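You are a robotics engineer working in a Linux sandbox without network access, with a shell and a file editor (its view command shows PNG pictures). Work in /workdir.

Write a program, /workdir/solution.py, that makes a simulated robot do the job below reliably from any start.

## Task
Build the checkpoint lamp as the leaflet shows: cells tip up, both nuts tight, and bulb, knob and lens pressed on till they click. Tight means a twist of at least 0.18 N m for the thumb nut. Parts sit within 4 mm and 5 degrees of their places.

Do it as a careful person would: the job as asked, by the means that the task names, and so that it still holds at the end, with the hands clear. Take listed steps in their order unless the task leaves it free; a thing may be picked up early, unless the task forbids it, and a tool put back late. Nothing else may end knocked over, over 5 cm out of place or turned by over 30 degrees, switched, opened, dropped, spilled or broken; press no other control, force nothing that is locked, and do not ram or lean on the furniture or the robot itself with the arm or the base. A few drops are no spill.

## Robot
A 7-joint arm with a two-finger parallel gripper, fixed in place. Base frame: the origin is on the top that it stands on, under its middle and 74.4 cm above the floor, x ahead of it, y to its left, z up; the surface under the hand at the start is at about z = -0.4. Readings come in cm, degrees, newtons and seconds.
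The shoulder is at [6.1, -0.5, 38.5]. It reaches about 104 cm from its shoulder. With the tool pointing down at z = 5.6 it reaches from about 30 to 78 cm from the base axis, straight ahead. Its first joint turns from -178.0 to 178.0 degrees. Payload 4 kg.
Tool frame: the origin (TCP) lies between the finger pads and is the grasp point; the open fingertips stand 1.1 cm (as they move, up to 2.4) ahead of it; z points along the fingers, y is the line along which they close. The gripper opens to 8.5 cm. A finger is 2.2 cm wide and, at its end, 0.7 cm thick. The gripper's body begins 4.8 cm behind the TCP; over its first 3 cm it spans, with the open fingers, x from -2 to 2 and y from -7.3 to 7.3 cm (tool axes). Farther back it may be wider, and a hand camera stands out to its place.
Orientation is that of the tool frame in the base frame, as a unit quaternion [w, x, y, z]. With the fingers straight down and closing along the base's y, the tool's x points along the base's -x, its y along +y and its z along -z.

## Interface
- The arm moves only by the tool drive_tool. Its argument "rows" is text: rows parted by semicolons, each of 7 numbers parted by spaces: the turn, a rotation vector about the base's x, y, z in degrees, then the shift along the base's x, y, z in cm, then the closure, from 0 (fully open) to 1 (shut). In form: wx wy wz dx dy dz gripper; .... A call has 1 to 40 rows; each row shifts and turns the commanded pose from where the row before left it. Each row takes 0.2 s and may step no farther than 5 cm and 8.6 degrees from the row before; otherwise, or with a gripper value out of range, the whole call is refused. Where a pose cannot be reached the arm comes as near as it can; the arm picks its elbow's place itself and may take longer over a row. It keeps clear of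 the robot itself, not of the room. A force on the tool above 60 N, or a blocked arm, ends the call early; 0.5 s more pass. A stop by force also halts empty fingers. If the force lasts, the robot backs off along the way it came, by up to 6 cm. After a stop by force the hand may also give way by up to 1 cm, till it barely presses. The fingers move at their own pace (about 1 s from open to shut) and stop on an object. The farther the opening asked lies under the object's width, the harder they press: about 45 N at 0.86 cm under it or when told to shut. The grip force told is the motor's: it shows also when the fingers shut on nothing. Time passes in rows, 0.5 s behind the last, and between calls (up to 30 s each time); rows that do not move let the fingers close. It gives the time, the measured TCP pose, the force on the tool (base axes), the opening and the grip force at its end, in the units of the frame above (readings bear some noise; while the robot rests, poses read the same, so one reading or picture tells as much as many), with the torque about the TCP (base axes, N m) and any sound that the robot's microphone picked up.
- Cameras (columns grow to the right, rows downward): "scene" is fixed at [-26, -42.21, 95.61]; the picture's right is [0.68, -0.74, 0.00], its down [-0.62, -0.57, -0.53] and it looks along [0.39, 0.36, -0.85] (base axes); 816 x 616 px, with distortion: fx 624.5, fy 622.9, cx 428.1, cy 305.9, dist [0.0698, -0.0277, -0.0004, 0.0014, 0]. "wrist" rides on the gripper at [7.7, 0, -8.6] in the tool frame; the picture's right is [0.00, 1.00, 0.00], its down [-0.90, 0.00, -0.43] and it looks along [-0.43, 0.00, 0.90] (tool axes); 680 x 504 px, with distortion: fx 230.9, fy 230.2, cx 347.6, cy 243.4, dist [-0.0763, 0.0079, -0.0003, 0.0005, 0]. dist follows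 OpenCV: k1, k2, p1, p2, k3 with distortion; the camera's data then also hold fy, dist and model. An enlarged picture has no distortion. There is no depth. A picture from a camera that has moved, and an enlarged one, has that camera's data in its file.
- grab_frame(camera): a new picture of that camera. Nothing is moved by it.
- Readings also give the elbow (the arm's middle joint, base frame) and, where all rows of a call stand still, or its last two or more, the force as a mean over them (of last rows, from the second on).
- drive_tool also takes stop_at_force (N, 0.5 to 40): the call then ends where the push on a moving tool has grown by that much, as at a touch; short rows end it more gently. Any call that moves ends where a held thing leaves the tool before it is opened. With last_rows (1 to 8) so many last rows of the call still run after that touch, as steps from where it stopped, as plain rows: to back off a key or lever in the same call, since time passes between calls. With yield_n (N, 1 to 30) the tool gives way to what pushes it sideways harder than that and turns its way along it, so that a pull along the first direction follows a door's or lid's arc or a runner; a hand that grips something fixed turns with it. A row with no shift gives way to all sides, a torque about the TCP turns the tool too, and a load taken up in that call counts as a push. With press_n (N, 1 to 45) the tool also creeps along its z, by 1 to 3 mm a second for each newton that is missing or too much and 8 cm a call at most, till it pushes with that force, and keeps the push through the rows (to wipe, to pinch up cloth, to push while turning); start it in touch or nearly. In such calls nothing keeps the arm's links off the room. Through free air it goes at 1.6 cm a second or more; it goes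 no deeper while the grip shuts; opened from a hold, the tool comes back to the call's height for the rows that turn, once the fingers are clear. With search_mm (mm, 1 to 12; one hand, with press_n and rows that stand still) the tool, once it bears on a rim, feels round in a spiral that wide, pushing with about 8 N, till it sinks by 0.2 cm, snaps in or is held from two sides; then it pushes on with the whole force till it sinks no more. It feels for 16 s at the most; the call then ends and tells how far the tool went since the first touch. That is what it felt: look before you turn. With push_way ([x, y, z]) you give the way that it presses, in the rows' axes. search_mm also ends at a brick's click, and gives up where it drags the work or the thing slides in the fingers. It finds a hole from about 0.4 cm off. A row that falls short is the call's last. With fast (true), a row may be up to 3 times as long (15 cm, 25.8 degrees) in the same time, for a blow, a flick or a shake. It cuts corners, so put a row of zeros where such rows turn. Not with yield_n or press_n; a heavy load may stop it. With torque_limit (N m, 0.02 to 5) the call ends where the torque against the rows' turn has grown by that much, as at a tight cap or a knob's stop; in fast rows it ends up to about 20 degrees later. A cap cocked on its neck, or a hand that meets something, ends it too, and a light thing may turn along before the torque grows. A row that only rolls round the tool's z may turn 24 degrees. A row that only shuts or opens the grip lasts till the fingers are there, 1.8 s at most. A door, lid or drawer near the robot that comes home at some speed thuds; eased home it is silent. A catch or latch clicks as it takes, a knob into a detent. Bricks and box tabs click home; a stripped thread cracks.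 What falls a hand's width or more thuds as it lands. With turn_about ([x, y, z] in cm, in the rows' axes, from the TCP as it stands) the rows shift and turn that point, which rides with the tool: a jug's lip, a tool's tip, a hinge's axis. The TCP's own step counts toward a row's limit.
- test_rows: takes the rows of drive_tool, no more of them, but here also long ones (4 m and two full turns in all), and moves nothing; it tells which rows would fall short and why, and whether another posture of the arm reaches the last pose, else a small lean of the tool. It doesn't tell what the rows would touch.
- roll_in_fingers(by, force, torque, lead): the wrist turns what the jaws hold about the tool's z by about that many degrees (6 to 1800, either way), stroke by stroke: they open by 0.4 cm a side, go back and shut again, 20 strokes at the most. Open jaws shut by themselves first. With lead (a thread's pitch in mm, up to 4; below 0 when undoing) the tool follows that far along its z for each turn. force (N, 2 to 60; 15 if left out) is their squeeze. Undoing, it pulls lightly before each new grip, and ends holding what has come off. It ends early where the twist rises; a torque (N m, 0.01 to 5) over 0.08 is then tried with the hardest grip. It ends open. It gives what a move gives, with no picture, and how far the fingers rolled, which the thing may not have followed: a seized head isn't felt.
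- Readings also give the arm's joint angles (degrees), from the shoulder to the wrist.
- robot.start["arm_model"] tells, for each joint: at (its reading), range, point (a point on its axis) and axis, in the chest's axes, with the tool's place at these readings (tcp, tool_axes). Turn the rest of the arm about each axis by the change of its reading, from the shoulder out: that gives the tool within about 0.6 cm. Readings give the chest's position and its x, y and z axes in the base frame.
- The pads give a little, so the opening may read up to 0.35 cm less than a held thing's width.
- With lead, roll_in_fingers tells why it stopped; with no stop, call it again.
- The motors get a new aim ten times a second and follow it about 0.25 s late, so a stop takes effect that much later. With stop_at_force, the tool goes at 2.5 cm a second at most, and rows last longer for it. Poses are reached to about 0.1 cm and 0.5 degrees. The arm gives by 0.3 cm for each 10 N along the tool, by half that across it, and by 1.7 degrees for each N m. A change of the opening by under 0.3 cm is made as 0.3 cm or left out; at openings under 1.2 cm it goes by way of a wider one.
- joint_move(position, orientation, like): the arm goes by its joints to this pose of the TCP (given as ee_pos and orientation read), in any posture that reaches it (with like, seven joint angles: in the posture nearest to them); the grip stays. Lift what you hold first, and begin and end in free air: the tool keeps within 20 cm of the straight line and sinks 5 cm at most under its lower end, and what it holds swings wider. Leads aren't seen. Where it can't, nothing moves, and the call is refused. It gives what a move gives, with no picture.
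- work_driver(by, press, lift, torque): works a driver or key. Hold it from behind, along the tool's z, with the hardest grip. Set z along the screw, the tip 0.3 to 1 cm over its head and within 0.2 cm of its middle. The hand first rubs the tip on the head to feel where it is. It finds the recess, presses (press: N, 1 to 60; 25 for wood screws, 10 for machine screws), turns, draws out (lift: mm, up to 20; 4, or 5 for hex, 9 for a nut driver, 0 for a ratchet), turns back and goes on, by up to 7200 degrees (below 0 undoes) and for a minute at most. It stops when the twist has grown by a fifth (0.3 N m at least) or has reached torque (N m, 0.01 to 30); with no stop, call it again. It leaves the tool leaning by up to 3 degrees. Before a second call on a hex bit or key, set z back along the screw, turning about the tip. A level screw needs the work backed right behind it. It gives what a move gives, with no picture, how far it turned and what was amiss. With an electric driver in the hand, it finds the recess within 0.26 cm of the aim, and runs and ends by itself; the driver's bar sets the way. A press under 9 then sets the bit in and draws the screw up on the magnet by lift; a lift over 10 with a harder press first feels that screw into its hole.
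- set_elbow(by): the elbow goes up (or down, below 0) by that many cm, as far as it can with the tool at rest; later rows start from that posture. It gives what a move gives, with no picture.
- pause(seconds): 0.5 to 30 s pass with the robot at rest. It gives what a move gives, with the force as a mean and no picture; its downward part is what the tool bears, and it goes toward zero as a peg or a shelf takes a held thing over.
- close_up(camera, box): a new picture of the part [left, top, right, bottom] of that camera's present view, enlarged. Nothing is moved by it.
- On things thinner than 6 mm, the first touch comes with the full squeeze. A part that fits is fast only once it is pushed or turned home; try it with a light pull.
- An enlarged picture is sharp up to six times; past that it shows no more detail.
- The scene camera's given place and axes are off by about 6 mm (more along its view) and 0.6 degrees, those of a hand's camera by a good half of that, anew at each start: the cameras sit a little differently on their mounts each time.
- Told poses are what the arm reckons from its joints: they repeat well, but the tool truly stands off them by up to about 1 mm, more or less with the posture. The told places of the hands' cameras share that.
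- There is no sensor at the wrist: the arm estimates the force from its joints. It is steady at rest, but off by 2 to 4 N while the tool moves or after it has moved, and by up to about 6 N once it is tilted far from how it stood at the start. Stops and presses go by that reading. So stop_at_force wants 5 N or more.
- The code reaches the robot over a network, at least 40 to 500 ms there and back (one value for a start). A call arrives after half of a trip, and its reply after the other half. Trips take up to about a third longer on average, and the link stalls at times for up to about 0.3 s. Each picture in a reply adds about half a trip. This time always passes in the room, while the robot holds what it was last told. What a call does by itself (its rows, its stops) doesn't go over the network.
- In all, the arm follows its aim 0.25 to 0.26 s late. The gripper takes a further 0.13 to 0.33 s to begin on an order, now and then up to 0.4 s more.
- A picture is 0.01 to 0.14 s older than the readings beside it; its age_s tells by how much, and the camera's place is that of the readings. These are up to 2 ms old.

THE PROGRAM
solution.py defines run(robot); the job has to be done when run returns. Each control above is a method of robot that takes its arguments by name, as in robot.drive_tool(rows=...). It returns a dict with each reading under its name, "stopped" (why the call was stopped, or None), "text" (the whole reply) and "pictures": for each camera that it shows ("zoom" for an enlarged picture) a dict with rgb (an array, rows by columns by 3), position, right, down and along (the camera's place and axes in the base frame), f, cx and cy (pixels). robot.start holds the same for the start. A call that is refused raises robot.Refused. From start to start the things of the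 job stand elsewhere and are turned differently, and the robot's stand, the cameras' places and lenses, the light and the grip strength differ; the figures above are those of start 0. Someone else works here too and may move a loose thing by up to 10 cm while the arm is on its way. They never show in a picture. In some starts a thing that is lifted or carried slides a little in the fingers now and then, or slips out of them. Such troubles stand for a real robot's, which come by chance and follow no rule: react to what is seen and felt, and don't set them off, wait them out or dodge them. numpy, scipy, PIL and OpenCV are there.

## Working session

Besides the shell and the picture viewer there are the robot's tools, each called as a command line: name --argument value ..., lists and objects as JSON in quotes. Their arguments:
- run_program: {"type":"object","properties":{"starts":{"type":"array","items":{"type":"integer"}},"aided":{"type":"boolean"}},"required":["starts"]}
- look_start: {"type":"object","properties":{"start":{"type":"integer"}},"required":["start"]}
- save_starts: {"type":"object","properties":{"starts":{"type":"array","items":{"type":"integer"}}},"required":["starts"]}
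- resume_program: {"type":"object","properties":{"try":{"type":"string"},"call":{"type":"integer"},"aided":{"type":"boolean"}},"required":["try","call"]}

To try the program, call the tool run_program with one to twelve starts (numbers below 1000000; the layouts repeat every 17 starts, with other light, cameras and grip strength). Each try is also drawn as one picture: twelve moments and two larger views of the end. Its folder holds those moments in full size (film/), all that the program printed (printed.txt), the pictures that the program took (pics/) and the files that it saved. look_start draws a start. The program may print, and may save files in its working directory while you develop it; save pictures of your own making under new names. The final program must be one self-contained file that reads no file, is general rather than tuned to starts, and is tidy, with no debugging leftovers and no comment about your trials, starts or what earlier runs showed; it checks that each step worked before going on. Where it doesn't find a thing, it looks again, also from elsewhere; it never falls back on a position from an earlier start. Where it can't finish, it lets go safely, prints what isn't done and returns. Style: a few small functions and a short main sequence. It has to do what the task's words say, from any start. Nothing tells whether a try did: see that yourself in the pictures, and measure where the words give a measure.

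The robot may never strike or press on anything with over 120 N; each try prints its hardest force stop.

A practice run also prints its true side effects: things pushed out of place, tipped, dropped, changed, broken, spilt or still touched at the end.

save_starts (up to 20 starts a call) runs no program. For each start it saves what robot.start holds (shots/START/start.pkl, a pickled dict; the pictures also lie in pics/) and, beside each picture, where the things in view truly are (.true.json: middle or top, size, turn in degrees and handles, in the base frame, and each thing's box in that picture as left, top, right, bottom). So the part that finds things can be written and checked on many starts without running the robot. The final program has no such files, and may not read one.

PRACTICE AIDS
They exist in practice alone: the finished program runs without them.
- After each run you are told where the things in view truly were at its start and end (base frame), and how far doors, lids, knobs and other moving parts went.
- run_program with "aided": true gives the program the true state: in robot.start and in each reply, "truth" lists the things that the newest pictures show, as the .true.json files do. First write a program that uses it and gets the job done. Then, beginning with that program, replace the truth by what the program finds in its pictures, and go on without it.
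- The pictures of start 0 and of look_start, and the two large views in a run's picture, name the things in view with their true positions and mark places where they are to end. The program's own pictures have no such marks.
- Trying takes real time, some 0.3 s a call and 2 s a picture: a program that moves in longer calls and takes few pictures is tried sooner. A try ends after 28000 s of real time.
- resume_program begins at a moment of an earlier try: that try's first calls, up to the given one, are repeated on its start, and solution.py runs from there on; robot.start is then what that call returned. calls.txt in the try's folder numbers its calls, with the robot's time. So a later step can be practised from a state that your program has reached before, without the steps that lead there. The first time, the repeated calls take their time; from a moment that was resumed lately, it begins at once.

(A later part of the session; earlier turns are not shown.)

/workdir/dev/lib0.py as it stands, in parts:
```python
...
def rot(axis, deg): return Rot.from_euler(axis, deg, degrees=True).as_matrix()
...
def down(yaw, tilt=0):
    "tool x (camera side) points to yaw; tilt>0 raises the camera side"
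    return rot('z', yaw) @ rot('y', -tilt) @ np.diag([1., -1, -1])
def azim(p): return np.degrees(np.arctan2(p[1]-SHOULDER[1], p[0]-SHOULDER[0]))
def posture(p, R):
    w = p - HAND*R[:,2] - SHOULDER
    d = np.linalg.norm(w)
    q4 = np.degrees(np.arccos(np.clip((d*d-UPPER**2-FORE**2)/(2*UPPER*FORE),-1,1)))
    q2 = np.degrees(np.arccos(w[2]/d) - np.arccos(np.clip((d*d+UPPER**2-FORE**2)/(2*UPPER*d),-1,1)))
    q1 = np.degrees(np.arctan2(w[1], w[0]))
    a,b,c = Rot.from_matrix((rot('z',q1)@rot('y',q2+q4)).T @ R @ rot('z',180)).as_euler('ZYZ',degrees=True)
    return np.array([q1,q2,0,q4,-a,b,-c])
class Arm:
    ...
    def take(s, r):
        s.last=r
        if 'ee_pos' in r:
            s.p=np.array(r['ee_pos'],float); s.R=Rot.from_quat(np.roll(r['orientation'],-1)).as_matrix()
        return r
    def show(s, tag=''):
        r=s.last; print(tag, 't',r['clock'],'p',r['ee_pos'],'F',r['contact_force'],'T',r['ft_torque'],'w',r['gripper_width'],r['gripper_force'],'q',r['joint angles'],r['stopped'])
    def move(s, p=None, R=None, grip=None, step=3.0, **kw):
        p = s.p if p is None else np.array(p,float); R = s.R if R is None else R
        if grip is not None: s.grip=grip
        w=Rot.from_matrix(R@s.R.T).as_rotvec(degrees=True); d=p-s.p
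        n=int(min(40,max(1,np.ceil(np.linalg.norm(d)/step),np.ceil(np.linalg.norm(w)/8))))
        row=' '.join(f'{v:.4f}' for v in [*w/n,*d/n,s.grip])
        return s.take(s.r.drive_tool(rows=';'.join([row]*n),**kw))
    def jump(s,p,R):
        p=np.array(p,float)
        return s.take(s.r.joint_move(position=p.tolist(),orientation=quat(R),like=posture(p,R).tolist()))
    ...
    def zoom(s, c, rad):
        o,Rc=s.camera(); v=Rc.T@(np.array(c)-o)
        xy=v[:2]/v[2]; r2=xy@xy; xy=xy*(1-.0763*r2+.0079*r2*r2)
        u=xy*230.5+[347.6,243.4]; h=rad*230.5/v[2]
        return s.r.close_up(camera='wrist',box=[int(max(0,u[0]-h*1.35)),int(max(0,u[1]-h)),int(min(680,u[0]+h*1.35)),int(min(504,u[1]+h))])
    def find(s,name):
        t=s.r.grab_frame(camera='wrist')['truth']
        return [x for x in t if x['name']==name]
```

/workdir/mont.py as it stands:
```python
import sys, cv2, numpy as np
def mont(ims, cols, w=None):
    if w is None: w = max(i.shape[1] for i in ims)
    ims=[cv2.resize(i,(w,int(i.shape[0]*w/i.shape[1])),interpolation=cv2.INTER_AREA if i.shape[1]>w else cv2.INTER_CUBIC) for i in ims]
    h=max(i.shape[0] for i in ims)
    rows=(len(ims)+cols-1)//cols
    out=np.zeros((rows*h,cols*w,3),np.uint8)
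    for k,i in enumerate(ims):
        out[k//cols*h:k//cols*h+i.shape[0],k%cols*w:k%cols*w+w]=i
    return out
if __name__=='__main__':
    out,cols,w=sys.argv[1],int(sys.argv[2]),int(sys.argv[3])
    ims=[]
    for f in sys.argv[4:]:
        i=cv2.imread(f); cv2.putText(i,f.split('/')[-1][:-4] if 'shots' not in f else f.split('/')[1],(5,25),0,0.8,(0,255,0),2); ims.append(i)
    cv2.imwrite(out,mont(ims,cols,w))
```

run_program --starts '[0]' --aided true

```text
start 0: the program ran to its end; ended at 157 s after 68 calls; force stops 0; side effects: none; picture: runs/005_start0/film.png
truly, at the start (base frame, cm): lamp base middle [27.7, -8.7, 4.3], turned -108.0 degrees; lamp cell middle [14.2, -32.8, 2.4], turned -26.0 degrees; lamp cell middle [33.2, -48.2, 2.4], turned -16.0 degrees; lamp cell middle [32.6, -26.6, 2.4], turned 71.0 degrees; lamp cell middle [19.9, -23.8, 2.4], turned -54.0 degrees; lamp cover middle [39.9, 19.9, 2.3], turned -133.0 degrees; reflector ring middle [20.6, 35.7, 0.5], turned 48.0 degrees; plug-in bulb middle [1.6, -27.9, 0.6], turned 34.0 degrees; amber lens middle [23.9, -34.7, 4.3], turned 117.0 degrees; switch knob middle [41.6, 2.4, 0.4], turned -164.0 degrees; leaflet middle [51.9, -17.6, 12.4], turned -97.0 degrees
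truly, at the end (base frame, cm): lamp base middle [27.7, -8.7, 4.3], turned -108.0 degrees; lamp cell middle [14.2, -32.8, 2.4], turned -26.0 degrees; lamp cell middle [33.2, -48.2, 2.4], turned -16.0 degrees; lamp cell middle [32.6, -26.6, 2.4], turned 71.0 degrees; lamp cell middle [19.9, -23.8, 2.4], turned -54.0 degrees; lamp cover middle [39.9, 19.9, 2.3], turned -133.0 degrees; reflector ring middle [20.6, 35.7, 0.5], turned 48.0 degrees; plug-in bulb middle [1.6, -27.9, 0.6], turned 34.0 degrees; amber lens middle [23.9, -34.7, 4.3], turned 117.0 degrees; bulb block middle [19.9, -45.3, 0.6], turned -98.0 degrees
 t 16.6 p [31.01, -9.5, 24.0] F [0.8, 0.0, -0.9] T [0.08, 0.03, 0.02] w 8.53 0.1 q [-19.6, 10.4, 1.9, 132.0, -0.8, 37.7, -108.0] None
 t 23.0 p [31.02, -9.49, 24.0] F [0.6, 0.2, 0.0] T [-0.04, 0.03, 0.13] w 8.53 0.1 q [-21.8, 10.4, -1.0, 132.0, 0.5, 37.6, 0.5] None
 t 29.5 p [30.99, -9.51, 23.99] F [1.5, -0.1, -0.8] T [-0.03, 0.2, -0.01] w 8.53 0.1 q [-22.7, 10.4, -1.7, 132.2, 0.4, 37.3, 110.7] None
 t 33.4 p [30.96, -9.49, 23.99] F [0.7, 0.0, -0.7] T [-0.01, -0.02, 0.12] w 8.53 0.0 q [-22.7, 10.4, -2.0, 132.2, 0.7, 37.4, 170.2] None
 t 35.5 p [31.01, -9.5, 13.95] F [1.9, -1.8, 0.5] T [0.42, 0.19, 0.04] w 8.53 0.1 q [-22.6, 28.2, -1.8, 139.2, 3.5, 12.5, 167.5] None
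 t 39.4 p [31.04, -9.5, 13.97] F [-0.1, -0.4, -0.2] T [-0.14, -0.14, 0.07] w 8.53 0.1 q [-21.6, 28.2, -1.0, 139.1, 3.3, 12.8, 107.5] None
 t 45.7 p [31.02, -9.53, 13.96] F [1.2, -0.8, -0.8] T [0.04, 0.23, 0.11] w 8.53 0.1 q [-20.8, 28.1, 0.3, 139.3, -0.4, 12.4, 1.4] None
 t 52.2 p [31.02, -9.54, 13.98] F [0.2, -0.2, -0.7] T [0.05, -0.03, 0.06] w 8.53 0.1 q [-20.6, 28.1, 0.8, 139.2, -2.0, 12.7, -106.6] None
1.55 times; it has an f, cx and cy of its own {'position': array([ 26.09, -15.39,  22.63]), 'right': array([-7.683e-01,  6.402e-01,  1.000e-04]), 'down': array([0.5773, 0.6929, 0.432 ]), 'along': array([ 0.2765,  0.332 , -0.9018]), 'f': 358.7, 'cx': 270.1, 'cy': 304.9, 'age_s': 0.121} (507, 680, 3)
```

```bash
cd /workdir; cd runs/005_start0/pics; ls *.png | tr '\n' ' '; cd ../../..; P=runs/005_start0/pics; python3 mont.py m.png 3 600 $P/{007,017,019,026,030,031}_zoom.png; python3 mont.py m2.png 3 500 $(ls $P/*.png | tail -12)
```

```text
000_scene.png 000_wrist.png 004_wrist.png 007_zoom.png 010_zoom.png 013_zoom.png 015_zoom.png 018_zoom.png 020_zoom.png 023_zoom.png 026_zoom.png 030_zoom.png 033_zoom.png 035_zoom.png 038_zoom.png 041_zoom.png 042_zoom.png 047_zoom.png 052_zoom.png 057_zoom.png 062_zoom.png 066_zoom.png 071_zoom.png 074_wrist.png 076_wrist.png 079_wrist.png 083_zoom.png 085_zoom.png 087_zoom.png [ WARN:0@0.023] global loadsave.cpp:275 findDecoder imread_('runs/005_start0/pics/017_zoom.png'): can't open/read file: check file path/integrity
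[ WARN:0@0.023] global loadsave.cpp:275 findDecoder imread_('runs/005_start0/pics/019_zoom.png'): can't open/read file: check file path/integrity
[ WARN:0@0.046] global loadsave.cpp:275 findDecoder imread_('runs/005_start0/pics/031_zoom.png'): can't open/read file: check file path/integrity
Traceback (most recent call last):
  File "/workdir/mont.py", line 16, in <module>
    cv2.imwrite(out,mont(ims,cols,w))
                    ~~~~^^^^^^^^^^^^
  File "/workdir/mont.py", line 4, in mont
    ims=[cv2.resize(i,(w,int(i.shape[0]*w/i.shape[1])),interpolation=cv2.INTER_AREA if i.shape[1]>w else cv2.INTER_CUBIC) for i in ims]
                             ^^^^^^^
AttributeError: 'NoneType' object has no attribute 'shape'
```

View /workdir/m.png

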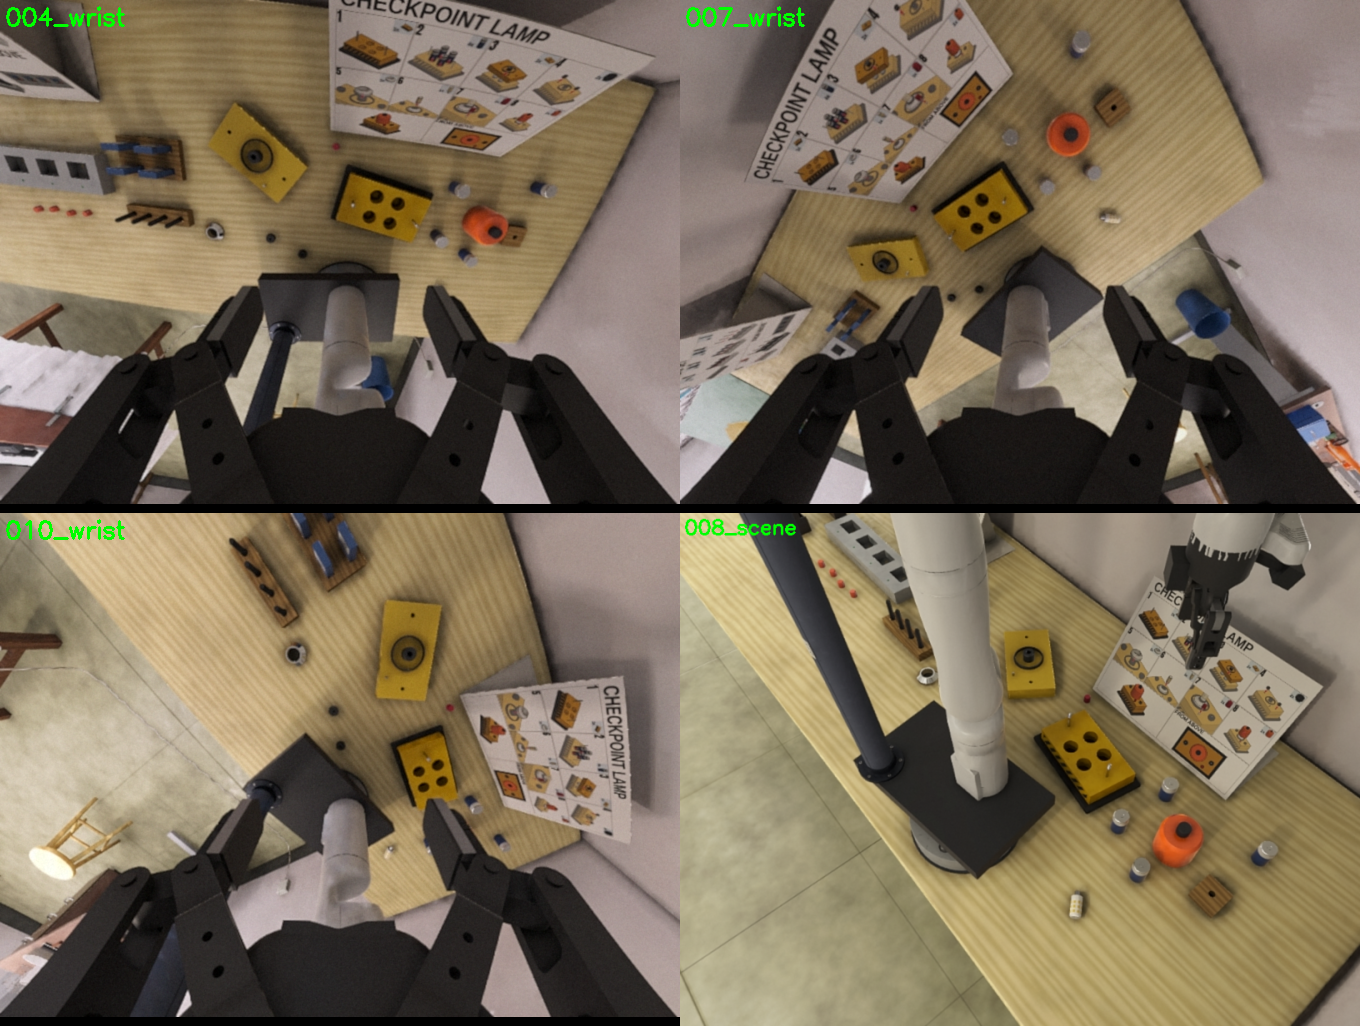

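View /workdir/m2.png

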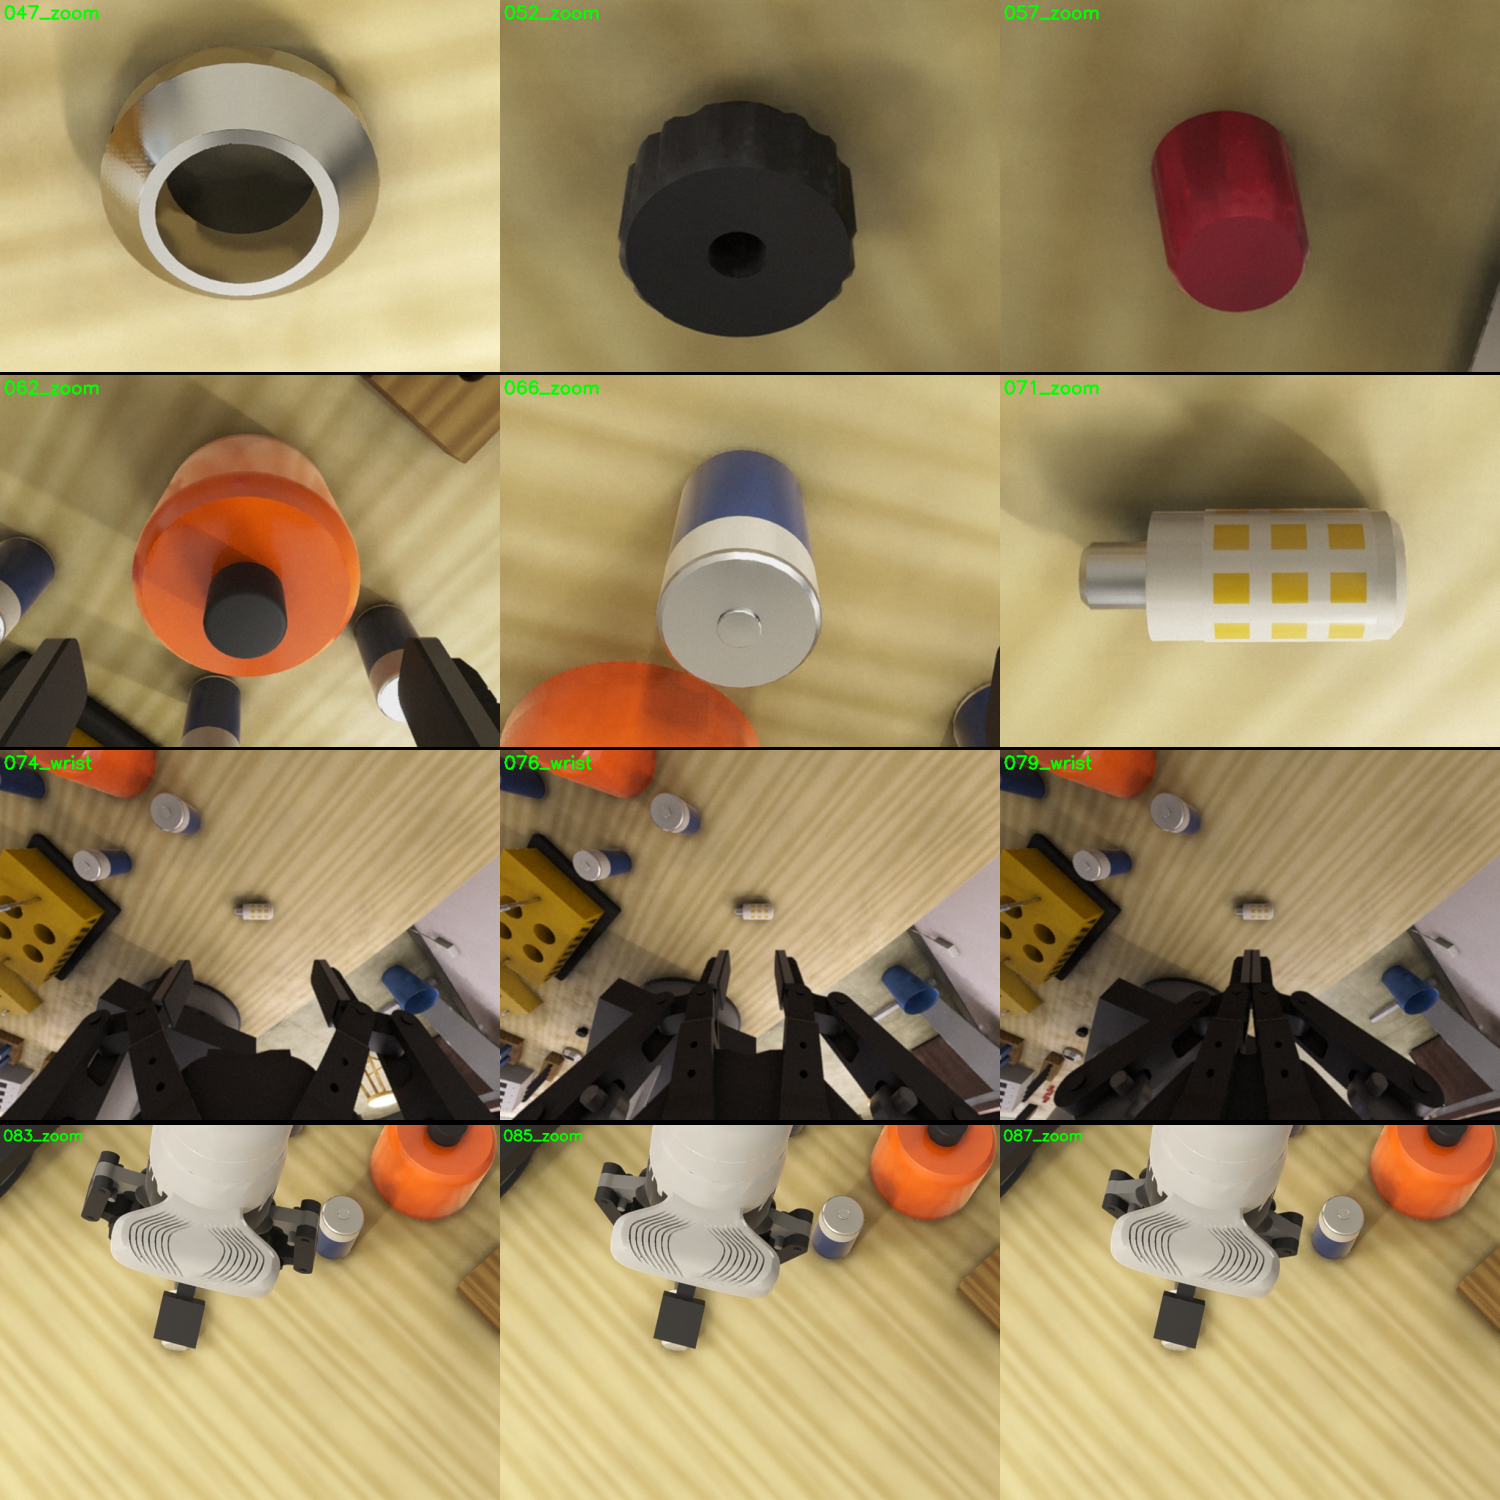

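```bash
cd /workdir; P=runs/005_start0/pics; mkdir -p data; cp -r $P data/geo0; python3 mont.py m.png 2 680 $P/{007,020,026,030,041,042}_zoom.png
```

```text
(no output)
```

View /workdir/m.png

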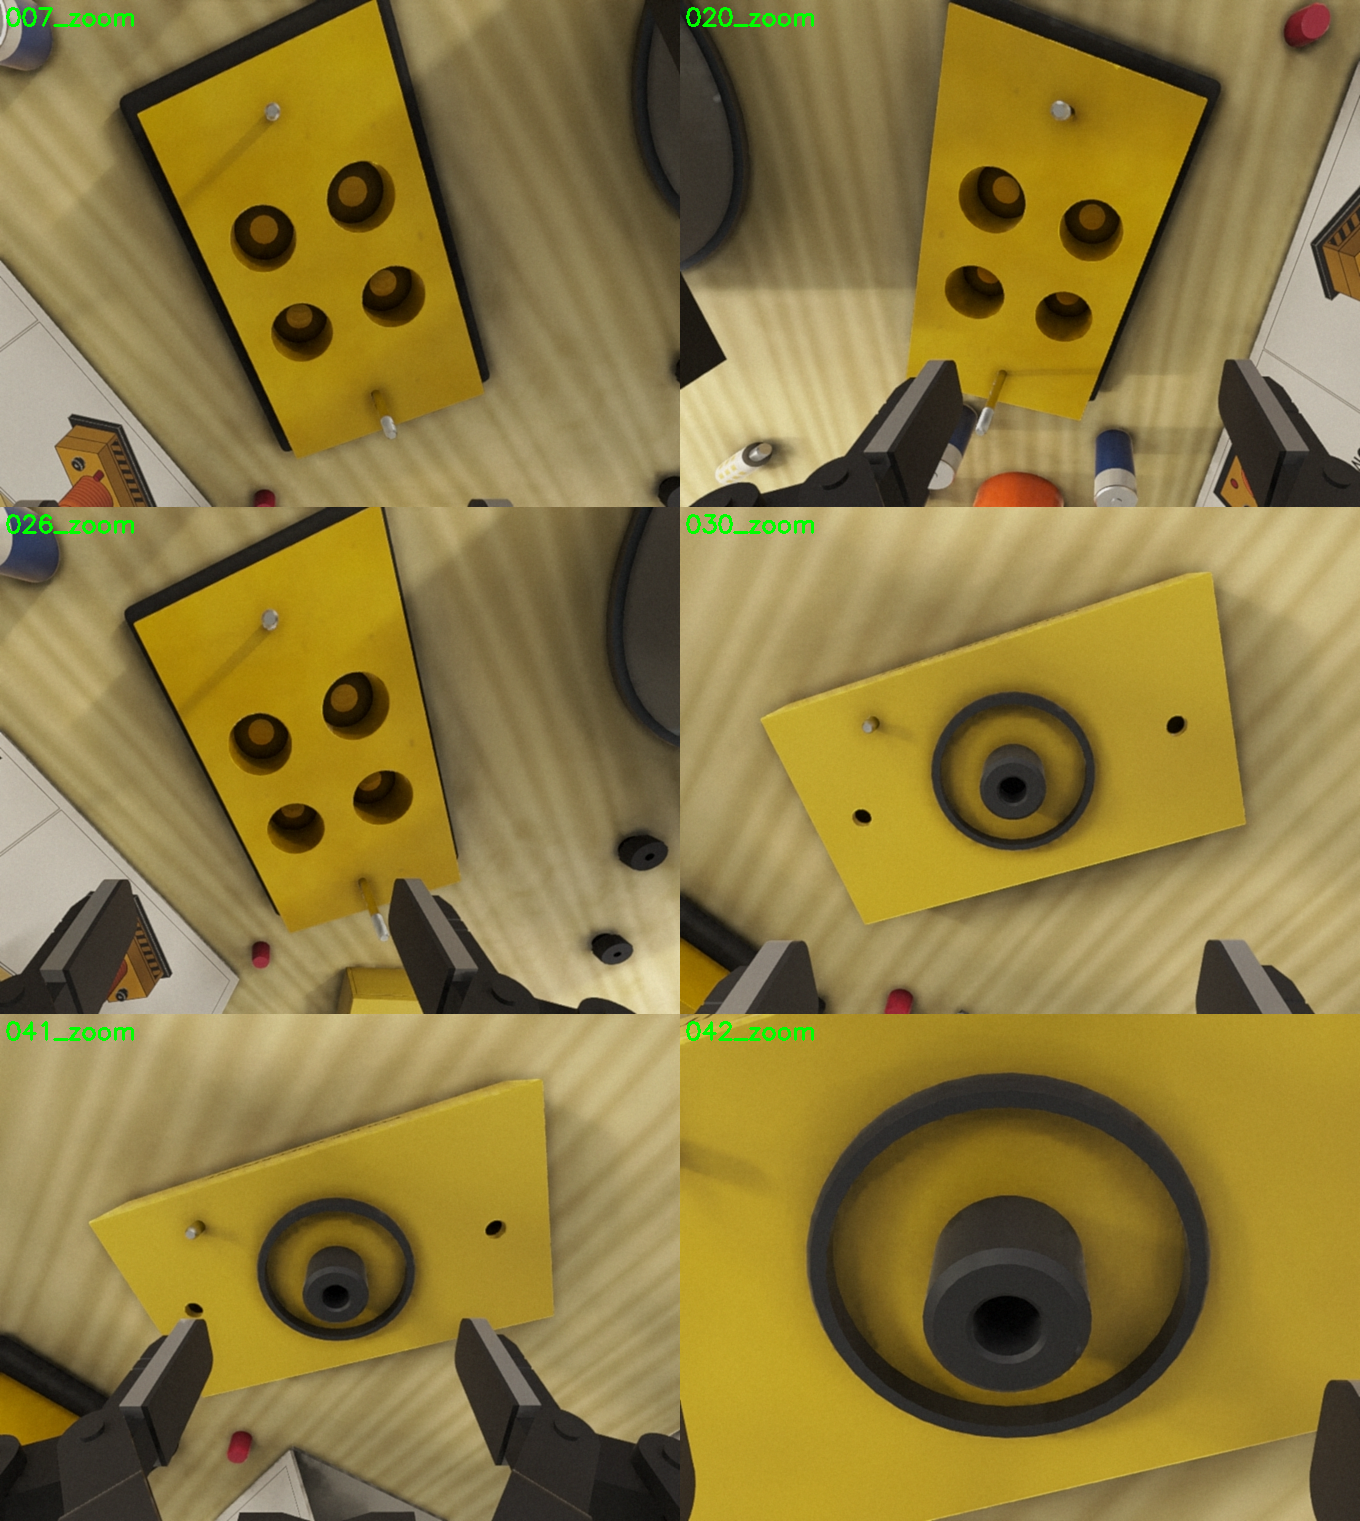

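```bash
cd /workdir
cat > dev/meas.py <<'E'
import json, cv2, numpy as np
from scipy.optimize import least_squares
from scipy.spatial.transform import Rotation as Rot
class V:
    def __init__(s,f):
        j=json.load(open(f+'.json')); s.bgr=cv2.imread(f+'.png'); s.im=cv2.GaussianBlur(np.log(s.bgr[...,::-1].astype(np.float32)+20),(0,0),0.8)
        s.R=Rot.from_matrix(np.array([j['right'],j['down'],j['along']]).T).as_matrix(); s.o=np.array(j['position']); s.f=j['f']; s.c=np.array([j['cx'],j['cy']])
    def proj(s,P,m):
        q=((P-s.o)@s.R-m[:3])@Rot.from_rotvec(m[3:6]).as_matrix()
        return q[:,:2]/q[:,2:]*s.f*(1+(m[6] if len(m)>6 else 0))+s.c
A=np.linspace(0,2*np.pi,96,endpoint=False)
def lathe(*prof,at=(0,0)): return np.vstack([np.c_[at[0]+r*np.cos(A),at[1]+r*np.sin(A),np.full(len(A),h)] for r,h in prof])
def box(a,b,*hs): return np.array([[i*a,j*b,h] for i in(-1,1) for j in(-1,1) for h in hs])
def place(ps,x,y,z,yaw,tilt=0):
    R=Rot.from_euler('ZY',[yaw,tilt],degrees=True).as_matrix(); return [p@R.T+[x,y,z] for p in ps]
def fit(views,shape,par,free,m,freem=[],reaches=(25,14,8,5,3,3),out=None,fingers=True):
    m=np.array(m,float)
    for reach in reaches:
        obs=[]
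        for v in views:
            fm=np.zeros(v.im.shape[:2],np.uint8)
            Rt=v.R@np.array([[0,1,0],[-.9022,0,-.4313],[-.4313,0,.9022]]); pt=v.o-Rt@[7.7,0,-8.6]
            for sg in(-1,1):
                if fingers: cv2.fillConvexPoly(fm,cv2.convexHull(v.proj((box(1.4,1.3,-4,1.4)+[0,sg*5.2,0])@Rt.T+pt,m).astype(np.int32)),1)
            for k,p in enumerate(shape(**par)):
                u=v.proj(p,m); h=cv2.convexHull(u.astype(np.float32),returnPoints=False)[:,0]; h=np.r_[h,h[0]]
                L=np.r_[0,np.cumsum(np.linalg.norm(np.diff(u[h],axis=0),axis=1))]; t=np.arange(.5,L[-1],5.)
                i=np.searchsorted(L,t)-1; w=((t-L[i])/(L[i+1]-L[i]))[:,None]; a,b=h[i],h[i+1]
                d=u[b]-u[a]; n=np.c_[d[:,1],-d[:,0]]/np.linalg.norm(d,axis=1)[:,None]
                c=v.proj(p[a]*(1-w)+p[b]*w,m); s=np.arange(-reach-2,reach+2.1,.5)
                g=(c[:,None]+n[:,None]*s[:,None]).astype(np.float32)
                pr=cv2.remap(v.im,g,None,cv2.INTER_CUBIC); e=np.linalg.norm(pr[:,2:]-pr[:,:-2],axis=2)
                ok=cv2.remap(fm,g,None,cv2.INTER_NEAREST,borderValue=1).max(1)==0
                j=np.argmax((e*np.exp(-.5*(s[1:-1]/reach)**2))[:,2:-2],1)+2; r=np.arange(len(j))
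                e0,e1,e2=e[r,j-2],e[r,j],e[r,j+2]
                off=s[j+1]+np.clip(.5*(e0-e2)/(e0-2*e1+e2-1e-9),-1,1); ok&=e1>.03
                if ok.any(): obs.append((v,k,a[ok],b[ok],w[ok],n[ok],(c+n*off[:,None])[ok]))
        def res(x):
            q=dict(par,**dict(zip(free,x))); mm=m.copy(); mm[freem]=x[len(free):]; ps=shape(**q)
            return np.concatenate([((v.proj(ps[k][a]*(1-w)+ps[k][b]*w,mm)-t)*n).sum(1) for v,k,a,b,w,n,t in obs]+[[300*(mm[:3]@[0,-.4313,.9022])]])
        r=least_squares(res,np.r_[[par[k] for k in free],m[freem]],loss='cauchy',f_scale=max(.5,reach/6),x_scale='jac')
        par=dict(par,**dict(zip(free,r.x))); m[freem]=r.x[len(free):]
    print({k:round(float(par[k]),3) for k in free},m.round(4),'med',np.median(abs(r.fun)).round(2),'inl',(abs(r.fun)<1).mean().round(2))
    ims=[]
    for v in views:
        im=v.bgr.copy()
        for p in shape(**par): cv2.polylines(im,[(cv2.convexHull(v.proj(p,m).astype(np.float32))*16).astype(np.int32)],True,(0,255,0),1,cv2.LINE_AA,4)
        ims.append(im)
    return par,m,ims
E
cat > dev/m1.py <<'E'
from meas import *
D='data/geo0/'
vs=[V(D+f'{i:03d}_zoom') for i in (7,10,13,15,18,20,23,26)]
def base(x,y,z,yaw,a,b,hx,hy,r,ox,oy): return place([box(a,b,0)]+[lathe((r,0),at=(i*hx+ox,j*hy+oy)) for i in(-1,1) for j in(-1,1)],x,y,z,yaw)
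p=dict(x=27.7,y=-8.7,z=4.4,yaw=-108,a=9.8,b=5.6,hx=2.6,hy=2.6,r=1.7,ox=0,oy=0)
p,m,_=fit(vs,base,p,list(p),[0]*7,[0,1,2,3,4,5])
fit(vs,base,p,list(p),m,[0,1,2,3,4,5,6],reaches=(4,3))
for v in vs: fit([v],base,p,['x','y','z','yaw'],m,reaches=(4,3))
vs=[V(D+f'{i:03d}_zoom') for i in (30,33,35,38,41,42)]
def cover(x,y,z,yaw,a,b,hx,hy,r,R,H,sr,sh,ox): return place([box(a,b,0,-3.1)]+[lathe((r,0),at=(i*hx+ox,hy)) for i in(-1,1)]+[lathe((R,0),(R,H-.1),(R-.1,H)),lathe((sr,0),(sr,sh-.15),(sr-.15,sh))],x,y,z,yaw)
p=dict(x=39.9,y=19.9,z=2.8,yaw=-133,a=9.8,b=5.6,hx=7.3,hy=0,r=.4,R=3.7,H=.6,sr=1.35,sh=2.3,ox=0)
p,m,ims=fit(vs,cover,p,list(p),m)
fit(vs,cover,p,list(p),m,[0,1,2,3,4,5],reaches=(4,3))
for v in vs: fit([v],cover,p,['x','y','z','yaw'],m,reaches=(4,3))
E
time python3 dev/m1.py
```

```text
{'x': 28.076, 'y': -7.719, 'z': 4.39, 'yaw': -124.713, 'a': 9.937, 'b': 5.704, 'hx': 2.654, 'hy': 2.564, 'r': 1.624, 'ox': 0.013, 'oy': -0.006} [ 2.5921e+00  2.1720e-01  1.0380e-01  1.0000e-04 -1.3030e-01  2.6750e-01
  0.0000e+00] med 0.38 inl 0.86
{'x': 27.902, 'y': -7.995, 'z': 4.472, 'yaw': -119.232, 'a': 9.992, 'b': 5.74, 'hx': 2.671, 'hy': 2.581, 'r': 1.636, 'ox': 0.011, 'oy': -0.01} [ 1.8761e+00  4.0000e-04  2.0000e-04 -2.6000e-03 -8.9100e-02  1.8100e-01
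 -9.9000e-03] med 0.37 inl 0.91
{'x': 28.084, 'y': -7.704, 'z': 4.399, 'yaw': -124.715} [ 2.5921e+00  2.1720e-01  1.0380e-01  1.0000e-04 -1.3030e-01  2.6750e-01
  0.0000e+00] med 0.22 inl 0.91
{'x': 28.048, 'y': -7.662, 'z': 4.317, 'yaw': -124.7} [ 2.5921e+00  2.1720e-01  1.0380e-01  1.0000e-04 -1.3030e-01  2.6750e-01
  0.0000e+00] med 0.19 inl 0.94
{'x': 28.08, 'y': -7.723, 'z': 4.405, 'yaw': -124.722} [ 2.5921e+00  2.1720e-01  1.0380e-01  1.0000e-04 -1.3030e-01  2.6750e-01
  0.0000e+00] med 0.16 inl 0.95
{'x': 28.075, 'y': -7.707, 'z': 4.328, 'yaw': -124.727} [ 2.5921e+00  2.1720e-01  1.0380e-01  1.0000e-04 -1.3030e-01  2.6750e-01
  0.0000e+00] med 0.19 inl 0.94
{'x': 28.033, 'y': -7.754, 'z': 4.338, 'yaw': -124.718} [ 2.5921e+00  2.1720e-01  1.0380e-01  1.0000e-04 -1.3030e-01  2.6750e-01
  0.0000e+00] med 0.36 inl 0.91
{'x': 28.102, 'y': -7.741, 'z': 4.418, 'yaw': -124.664} [ 2.5921e+00  2.1720e-01  1.0380e-01  1.0000e-04 -1.3030e-01  2.6750e-01
  0.0000e+00] med 0.28 inl 0.96
{'x': 28.072, 'y': -7.717, 'z': 4.357, 'yaw': -124.656} [ 2.5921e+00  2.1720e-01  1.0380e-01  1.0000e-04 -1.3030e-01  2.6750e-01
  0.0000e+00] med 0.24 inl 0.98
{'x': 28.077, 'y': -7.734, 'z': 4.439, 'yaw': -124.736} [ 2.5921e+00  2.1720e-01  1.0380e-01  1.0000e-04 -1.3030e-01  2.6750e-01
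  0.0000e+00] med 0.31 inl 0.97Traceback (most recent call last):
  File "/workdir/dev/m1.py", line 12, in <module>
    p,m,ims=fit(vs,cover,p,list(p),m)
            ~~~^^^^^^^^^^^^^^^^^^^^^^
  File "/workdir/dev/meas.py", line 32, in fit
    pr=cv2.remap(v.im,g,None,cv2.INTER_CUBIC); e=np.linalg.norm(pr[:,2:]-pr[:,:-2],axis=2)
cv2.error: OpenCV(4.12.0) /io/opencv/modules/imgproc/src/imgwarp.cpp:1713: error: (-215:Assertion failed) dst.cols < SHRT_MAX && dst.rows < SHRT_MAX && src.cols < SHRT_MAX && src.rows < SHRT_MAX in function 'remap'


real	0m3.915s
user	0m6.357s
sys	0m0.362s
```

```bash
cd /workdir; sed -i 's|+\[\[300\*(mm\[:3\]@\[0,-.4313,.9022\])\]\])|+[[300*(mm[:3]@[0,-.4313,.9022]),3e3*(mm[3:6]@[0,-.4313,.9022])]])|' dev/meas.py; time python3 dev/m1.py | sed 's/\[[^]]*\] med/ med/' | cut -c1-260;  python3 dev/m1.py | grep -o '\[.*\]' | uniq
```

```text
{'x': 27.7, 'y': -8.646, 'z': 4.425, 'yaw': -107.673, 'a': 9.912, 'b': 5.695, 'hx': 2.649, 'hy': 2.559, 'r': 1.622, 'ox': 0.024, 'oy': -0.012} [ 2.877e-01 -1.714e-01 -8.190e-02  1.000e-04 -1.400e-03 -7.000e-04
  0.000e+00] med 0.37 inl 0.86
{'x': 27.67, 'y': -8.644, 'z': 4.493, 'yaw': -107.671, 'a': 9.988, 'b': 5.739, 'hx': 2.67, 'hy': 2.58, 'r': 1.636, 'ox': 0.014, 'oy': -0.013}  med 0.36 inl 0.9
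{'x': 27.717, 'y': -8.638, 'z': 4.455, 'yaw': -107.673} [ 2.877e-01 -1.714e-01 -8.190e-02  1.000e-04 -1.400e-03 -7.000e-04
  0.000e+00] med 0.34 inl 0.9
{'x': 27.658, 'y': -8.616, 'z': 4.371, 'yaw': -107.673} [ 2.877e-01 -1.714e-01 -8.190e-02  1.000e-04 -1.400e-03 -7.000e-04
  0.000e+00] med 0.32 inl 0.91
{'x': 27.709, 'y': -8.654, 'z': 4.439, 'yaw': -107.675} [ 2.877e-01 -1.714e-01 -8.190e-02  1.000e-04 -1.400e-03 -7.000e-04
  0.000e+00] med 0.14 inl 0.96
{'x': 27.692, 'y': -8.615, 'z': 4.376, 'yaw': -107.674} [ 2.877e-01 -1.714e-01 -8.190e-02  1.000e-04 -1.400e-03 -7.000e-04
  0.000e+00] med 0.21 inl 0.94
{'x': 27.656, 'y': -8.691, 'z': 4.379, 'yaw': -107.658} [ 2.877e-01 -1.714e-01 -8.190e-02  1.000e-04 -1.400e-03 -7.000e-04
  0.000e+00] med 0.35 inl 0.9
{'x': 27.708, 'y': -8.656, 'z': 4.448, 'yaw': -107.649} [ 2.877e-01 -1.714e-01 -8.190e-02  1.000e-04 -1.400e-03 -7.000e-04
  0.000e+00] med 0.18 inl 0.96
{'x': 27.681, 'y': -8.662, 'z': 4.38, 'yaw': -107.66} [ 2.877e-01 -1.714e-01 -8.190e-02  1.000e-04 -1.400e-03 -7.000e-04
  0.000e+00] med 0.2 inl 0.99
{'x': 27.69, 'y': -8.69, 'z': 4.479, 'yaw': -107.725} [ 2.877e-01 -1.714e-01 -8.190e-02  1.000e-04 -1.400e-03 -7.000e-04
  0.000e+00] med 0.35 inl 0.92
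[ 0.2985 -0.1868 -0.0893 -0.0022 -0.0017 -0.0008 -0.0108]Traceback (most recent call last):
  File "/workdir/dev/m1.py", line 12, in <module>
    p,m,ims=fit(vs,cover,p,list(p),m)
            ~~~^^^^^^^^^^^^^^^^^^^^^^
  File "/workdir/dev/meas.py", line 32, in fit
    pr=cv2.remap(v.im,g,None,cv2.INTER_CUBIC); e=np.linalg.norm(pr[:,2:]-pr[:,:-2],axis=2)
cv2.error: OpenCV(4.12.0) /io/opencv/modules/imgproc/src/imgwarp.cpp:1703: error: (-215:Assertion failed) !_map1.empty() in function 'remap'


real	0m2.418s
user	0m4.149s
sys	0m0.112s
Traceback (most recent call last):
  File "/workdir/dev/m1.py", line 12, in <module>
    p,m,ims=fit(vs,cover,p,list(p),m)
            ~~~^^^^^^^^^^^^^^^^^^^^^^
  File "/workdir/dev/meas.py", line 32, in fit
    pr=cv2.remap(v.im,g,None,cv2.INTER_CUBIC); e=np.linalg.norm(pr[:,2:]-pr[:,:-2],axis=2)
cv2.error: OpenCV(4.12.0) /io/opencv/modules/imgproc/src/imgwarp.cpp:1703: error: (-215:Assertion failed) !_map1.empty() in function 'remap'
```

```bash
cd /workdir; python3 - <<'E'
s=open('dev/meas.py').read()
s=s.replace("return q[:,:2]/q[:,2:]*s.f*(1+(m[6] if len(m)>6 else 0))+s.c","u=q[:,:2]/q[:,2:]; return (u*(1+m[6]+m[9]*(u*u).sum(1)[:,None])*[1,1+m[10]]+m[7:9])*s.f+s.c")
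s=s.replace("def place(ps,x,y,z,yaw,tilt=0):","def place(ps,x,y,z,yaw,tilt=0,roll=0):").replace("'ZY',[yaw,tilt]","'ZYX',[yaw,tilt,roll]")
s=s.replace("                i=np.searchsorted","                if not 0<len(t)<3000: continue\n                i=np.searchsorted")
s=s.replace("print({k:round(float(par[k]),3) for k in free},m.round(4),","print(' '.join(f'{k}={par[k]:.3f}' for k in free),m.round(4).tolist() if len(freem) else '',")
open('dev/meas.py','w').write(s)
E
cat > dev/m1.py <<'E'
from meas import *
D='data/geo0/'
vs=[V(D+f'{i:03d}_zoom') for i in (7,10,13,15,18,20,23,26)]
def base(x,y,z,yaw,a,b,hx,hy,r,t,u): return place([box(a,b,0)]+[lathe((r,0),at=(i*hx,j*hy)) for i in(-1,1) for j in(-1,1)],x,y,z,yaw,t,u)
p=dict(x=27.7,y=-8.7,z=4.4,yaw=-108,a=9.8,b=5.6,hx=2.6,hy=2.6,r=1.7,t=0,u=0)
p,m,_=fit(vs,base,p,list(p),[0]*11,[0,1,2,3,4,5])
fit(vs,base,p,list(p),m,[0,1,2,3,4,5,6],reaches=(4,3))
fit(vs,base,p,list(p),m,list(range(11)),reaches=(4,3))
for v in vs: fit([v],base,p,['x','y','z','yaw'],m,reaches=(4,3))
vs=[V(D+f'{i:03d}_zoom') for i in (30,33,35,38,41,42)]
def cover(x,y,z,yaw,a,b,hx,hy,r,R,H,sr,sh,ox,t,u): return place([box(a,b,0)]+[lathe((r,0),at=(i*hx+ox,hy)) for i in(-1,1)]+[lathe((R,0),(R,H-.1),(R-.1,H)),lathe((sr,0),(sr,sh-.15),(sr-.15,sh))],x,y,z,yaw,t,u)
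p=dict(x=39.9,y=19.9,z=2.8,yaw=-133,a=9.8,b=5.6,hx=7.3,hy=0,r=.4,R=3.7,H=.6,sr=1.35,sh=2.3,ox=0,t=0,u=0)
p,m,ims=fit(vs,cover,p,'x y z yaw hx R sr'.split(),m,reaches=(25,14,8))
p,m,ims=fit(vs,cover,p,list(p),m,reaches=(8,5,3))
fit(vs,cover,p,list(p),m,[0,1,2,3,4,5],reaches=(4,3))
fit(vs,cover,p,list(p),m,list(range(11)),reaches=(4,3))
for v in vs: fit([v],cover,p,['x','y','z','yaw'],m,reaches=(4,3))
E
python3 dev/m1.py
```

```text
x=27.679 y=-8.654 z=4.383 yaw=-107.684 a=9.935 b=5.706 hx=2.650 hy=2.564 r=1.625 t=-0.004 u=0.449 [0.2974, -0.1448, -0.0692, 0.0018, -0.0018, -0.0008, 0.0, 0.0, 0.0, 0.0, 0.0] med 0.4 inl 0.86
x=27.660 y=-8.651 z=4.473 yaw=-107.685 a=9.992 b=5.741 hx=2.669 hy=2.581 r=1.636 t=0.074 u=0.196 [0.301, -0.1797, -0.0859, -0.0017, -0.0018, -0.0008, -0.0103, 0.0, 0.0, 0.0, 0.0] med 0.38 inl 0.89
x=24.722 y=-7.923 z=4.613 yaw=-107.683 a=18.783 b=10.756 hx=5.006 hy=4.835 r=3.068 t=0.041 u=-0.024 [0.5033, -6.3714, -3.0459, 0.1993, -0.0001, -0.0001, -0.4353, -0.0004, -0.322, -0.0034, 0.0746] med 0.31 inl 0.93
x=27.699 y=-8.641 z=4.369 yaw=-107.665  med 0.2 inl 0.96
x=27.655 y=-8.627 z=4.320 yaw=-107.642  med 0.22 inl 0.89
x=27.688 y=-8.654 z=4.403 yaw=-107.677  med 0.2 inl 0.92
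x=27.671 y=-8.619 z=4.298 yaw=-107.685  med 0.23 inl 0.89
x=27.652 y=-8.706 z=4.334 yaw=-107.667  med 0.34 inl 0.87
x=27.686 y=-8.669 z=4.424 yaw=-107.674  med 0.26 inl 0.9
x=27.675 y=-8.683 z=4.376 yaw=-107.643  med 0.29 inl 0.93
x=27.675 y=-8.675 z=4.421 yaw=-107.709  med 0.22 inl 0.97
x=39.970 y=19.883 z=3.011 yaw=-132.950 hx=7.520 R=3.682 sr=1.398  med 1.02 inl 0.49
x=39.967 y=19.871 z=2.957 yaw=-132.963 a=9.916 b=5.650 hx=7.548 hy=0.043 r=0.395 R=3.678 H=0.645 sr=1.396 sh=2.287 ox=0.021 t=-0.289 u=0.222  med 0.53 inl 0.72
x=39.939 y=19.857 z=3.150 yaw=-133.027 a=9.801 b=5.583 hx=7.469 hy=0.001 r=0.406 R=3.632 H=0.625 sr=1.384 sh=2.255 ox=0.003 t=-0.025 u=0.101 [0.1836, -0.036, -0.0172, 0.0027, 0.0023, 0.0011, 0.0, 0.0, 0.0, 0.0, 0.0] med 0.31 inl 0.91
x=39.993 y=19.802 z=3.217 yaw=-133.017 a=18.631 b=10.595 hx=14.181 hy=-0.019 r=0.773 R=6.901 H=0.591 sr=2.636 sh=2.217 ox=0.005 t=-0.009 u=-0.020 [0.427, -6.2277, -2.9772, 0.2038, 0.0016, 0.0007, -0.4361, 0.0, -0.3233, -0.0019, 0.0745] med 0.28 inl 0.93
x=39.920 y=19.861 z=2.861 yaw=-132.935  med 0.35 inl 0.94
x=39.936 y=19.855 z=2.911 yaw=-132.957  med 0.26 inl 0.95
x=39.935 y=19.837 z=2.989 yaw=-132.902  med 0.31 inl 0.93
x=39.987 y=19.837 z=3.001 yaw=-132.979  med 0.28 inl 0.93
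x=39.994 y=19.862 z=2.918 yaw=-132.861  med 0.29 inl 0.89
x=39.976 y=19.884 z=2.968 yaw=-133.114  med 0.31 inl 0.92
```

```bash
cd /workdir; cat dev/lib0.py > solution.py; cat >> solution.py <<'E'
def run(robot):
    a=Arm(robot)
    a.move(a.p*[.8,.8,0]+[0,0,42]); a.jump([33,0,35],down(0))
    b=a.find('lamp base')[0]; c=np.array(b['centre']); az=azim(c)
    for yaw,tilt,dx,dy,z in ((0,0,-1,0,12),(0,20,-1,0,12),(-90,0,0,0,9),(-90,30,0,0,9),(-90,-15,0,0,9),(-90,0,0,6,9),(-90,0,0,-4,9),(-90,0,0,0,20),(90,0,0,0,20),(90,0,0,0,9),(90,30,0,0,9),(90,-15,0,0,9),(90,0,0,-6,9),(90,0,0,0,9),(170,0,0,0,9),(90,0,0,0,9)):
        a.jump(c+rot('z',az)@[dx,dy,z],down(az+yaw,tilt)); a.show(); a.zoom(c,12)
        a.take(robot.pause(seconds=1)); a.show(); a.zoom(c,12)
    for g in (0,.3,.6,.8,1):
        a.move(grip=g); a.show(); robot.close_up(camera='wrist',box=[210,200,480,400])
E
```

```text
(no output)
```

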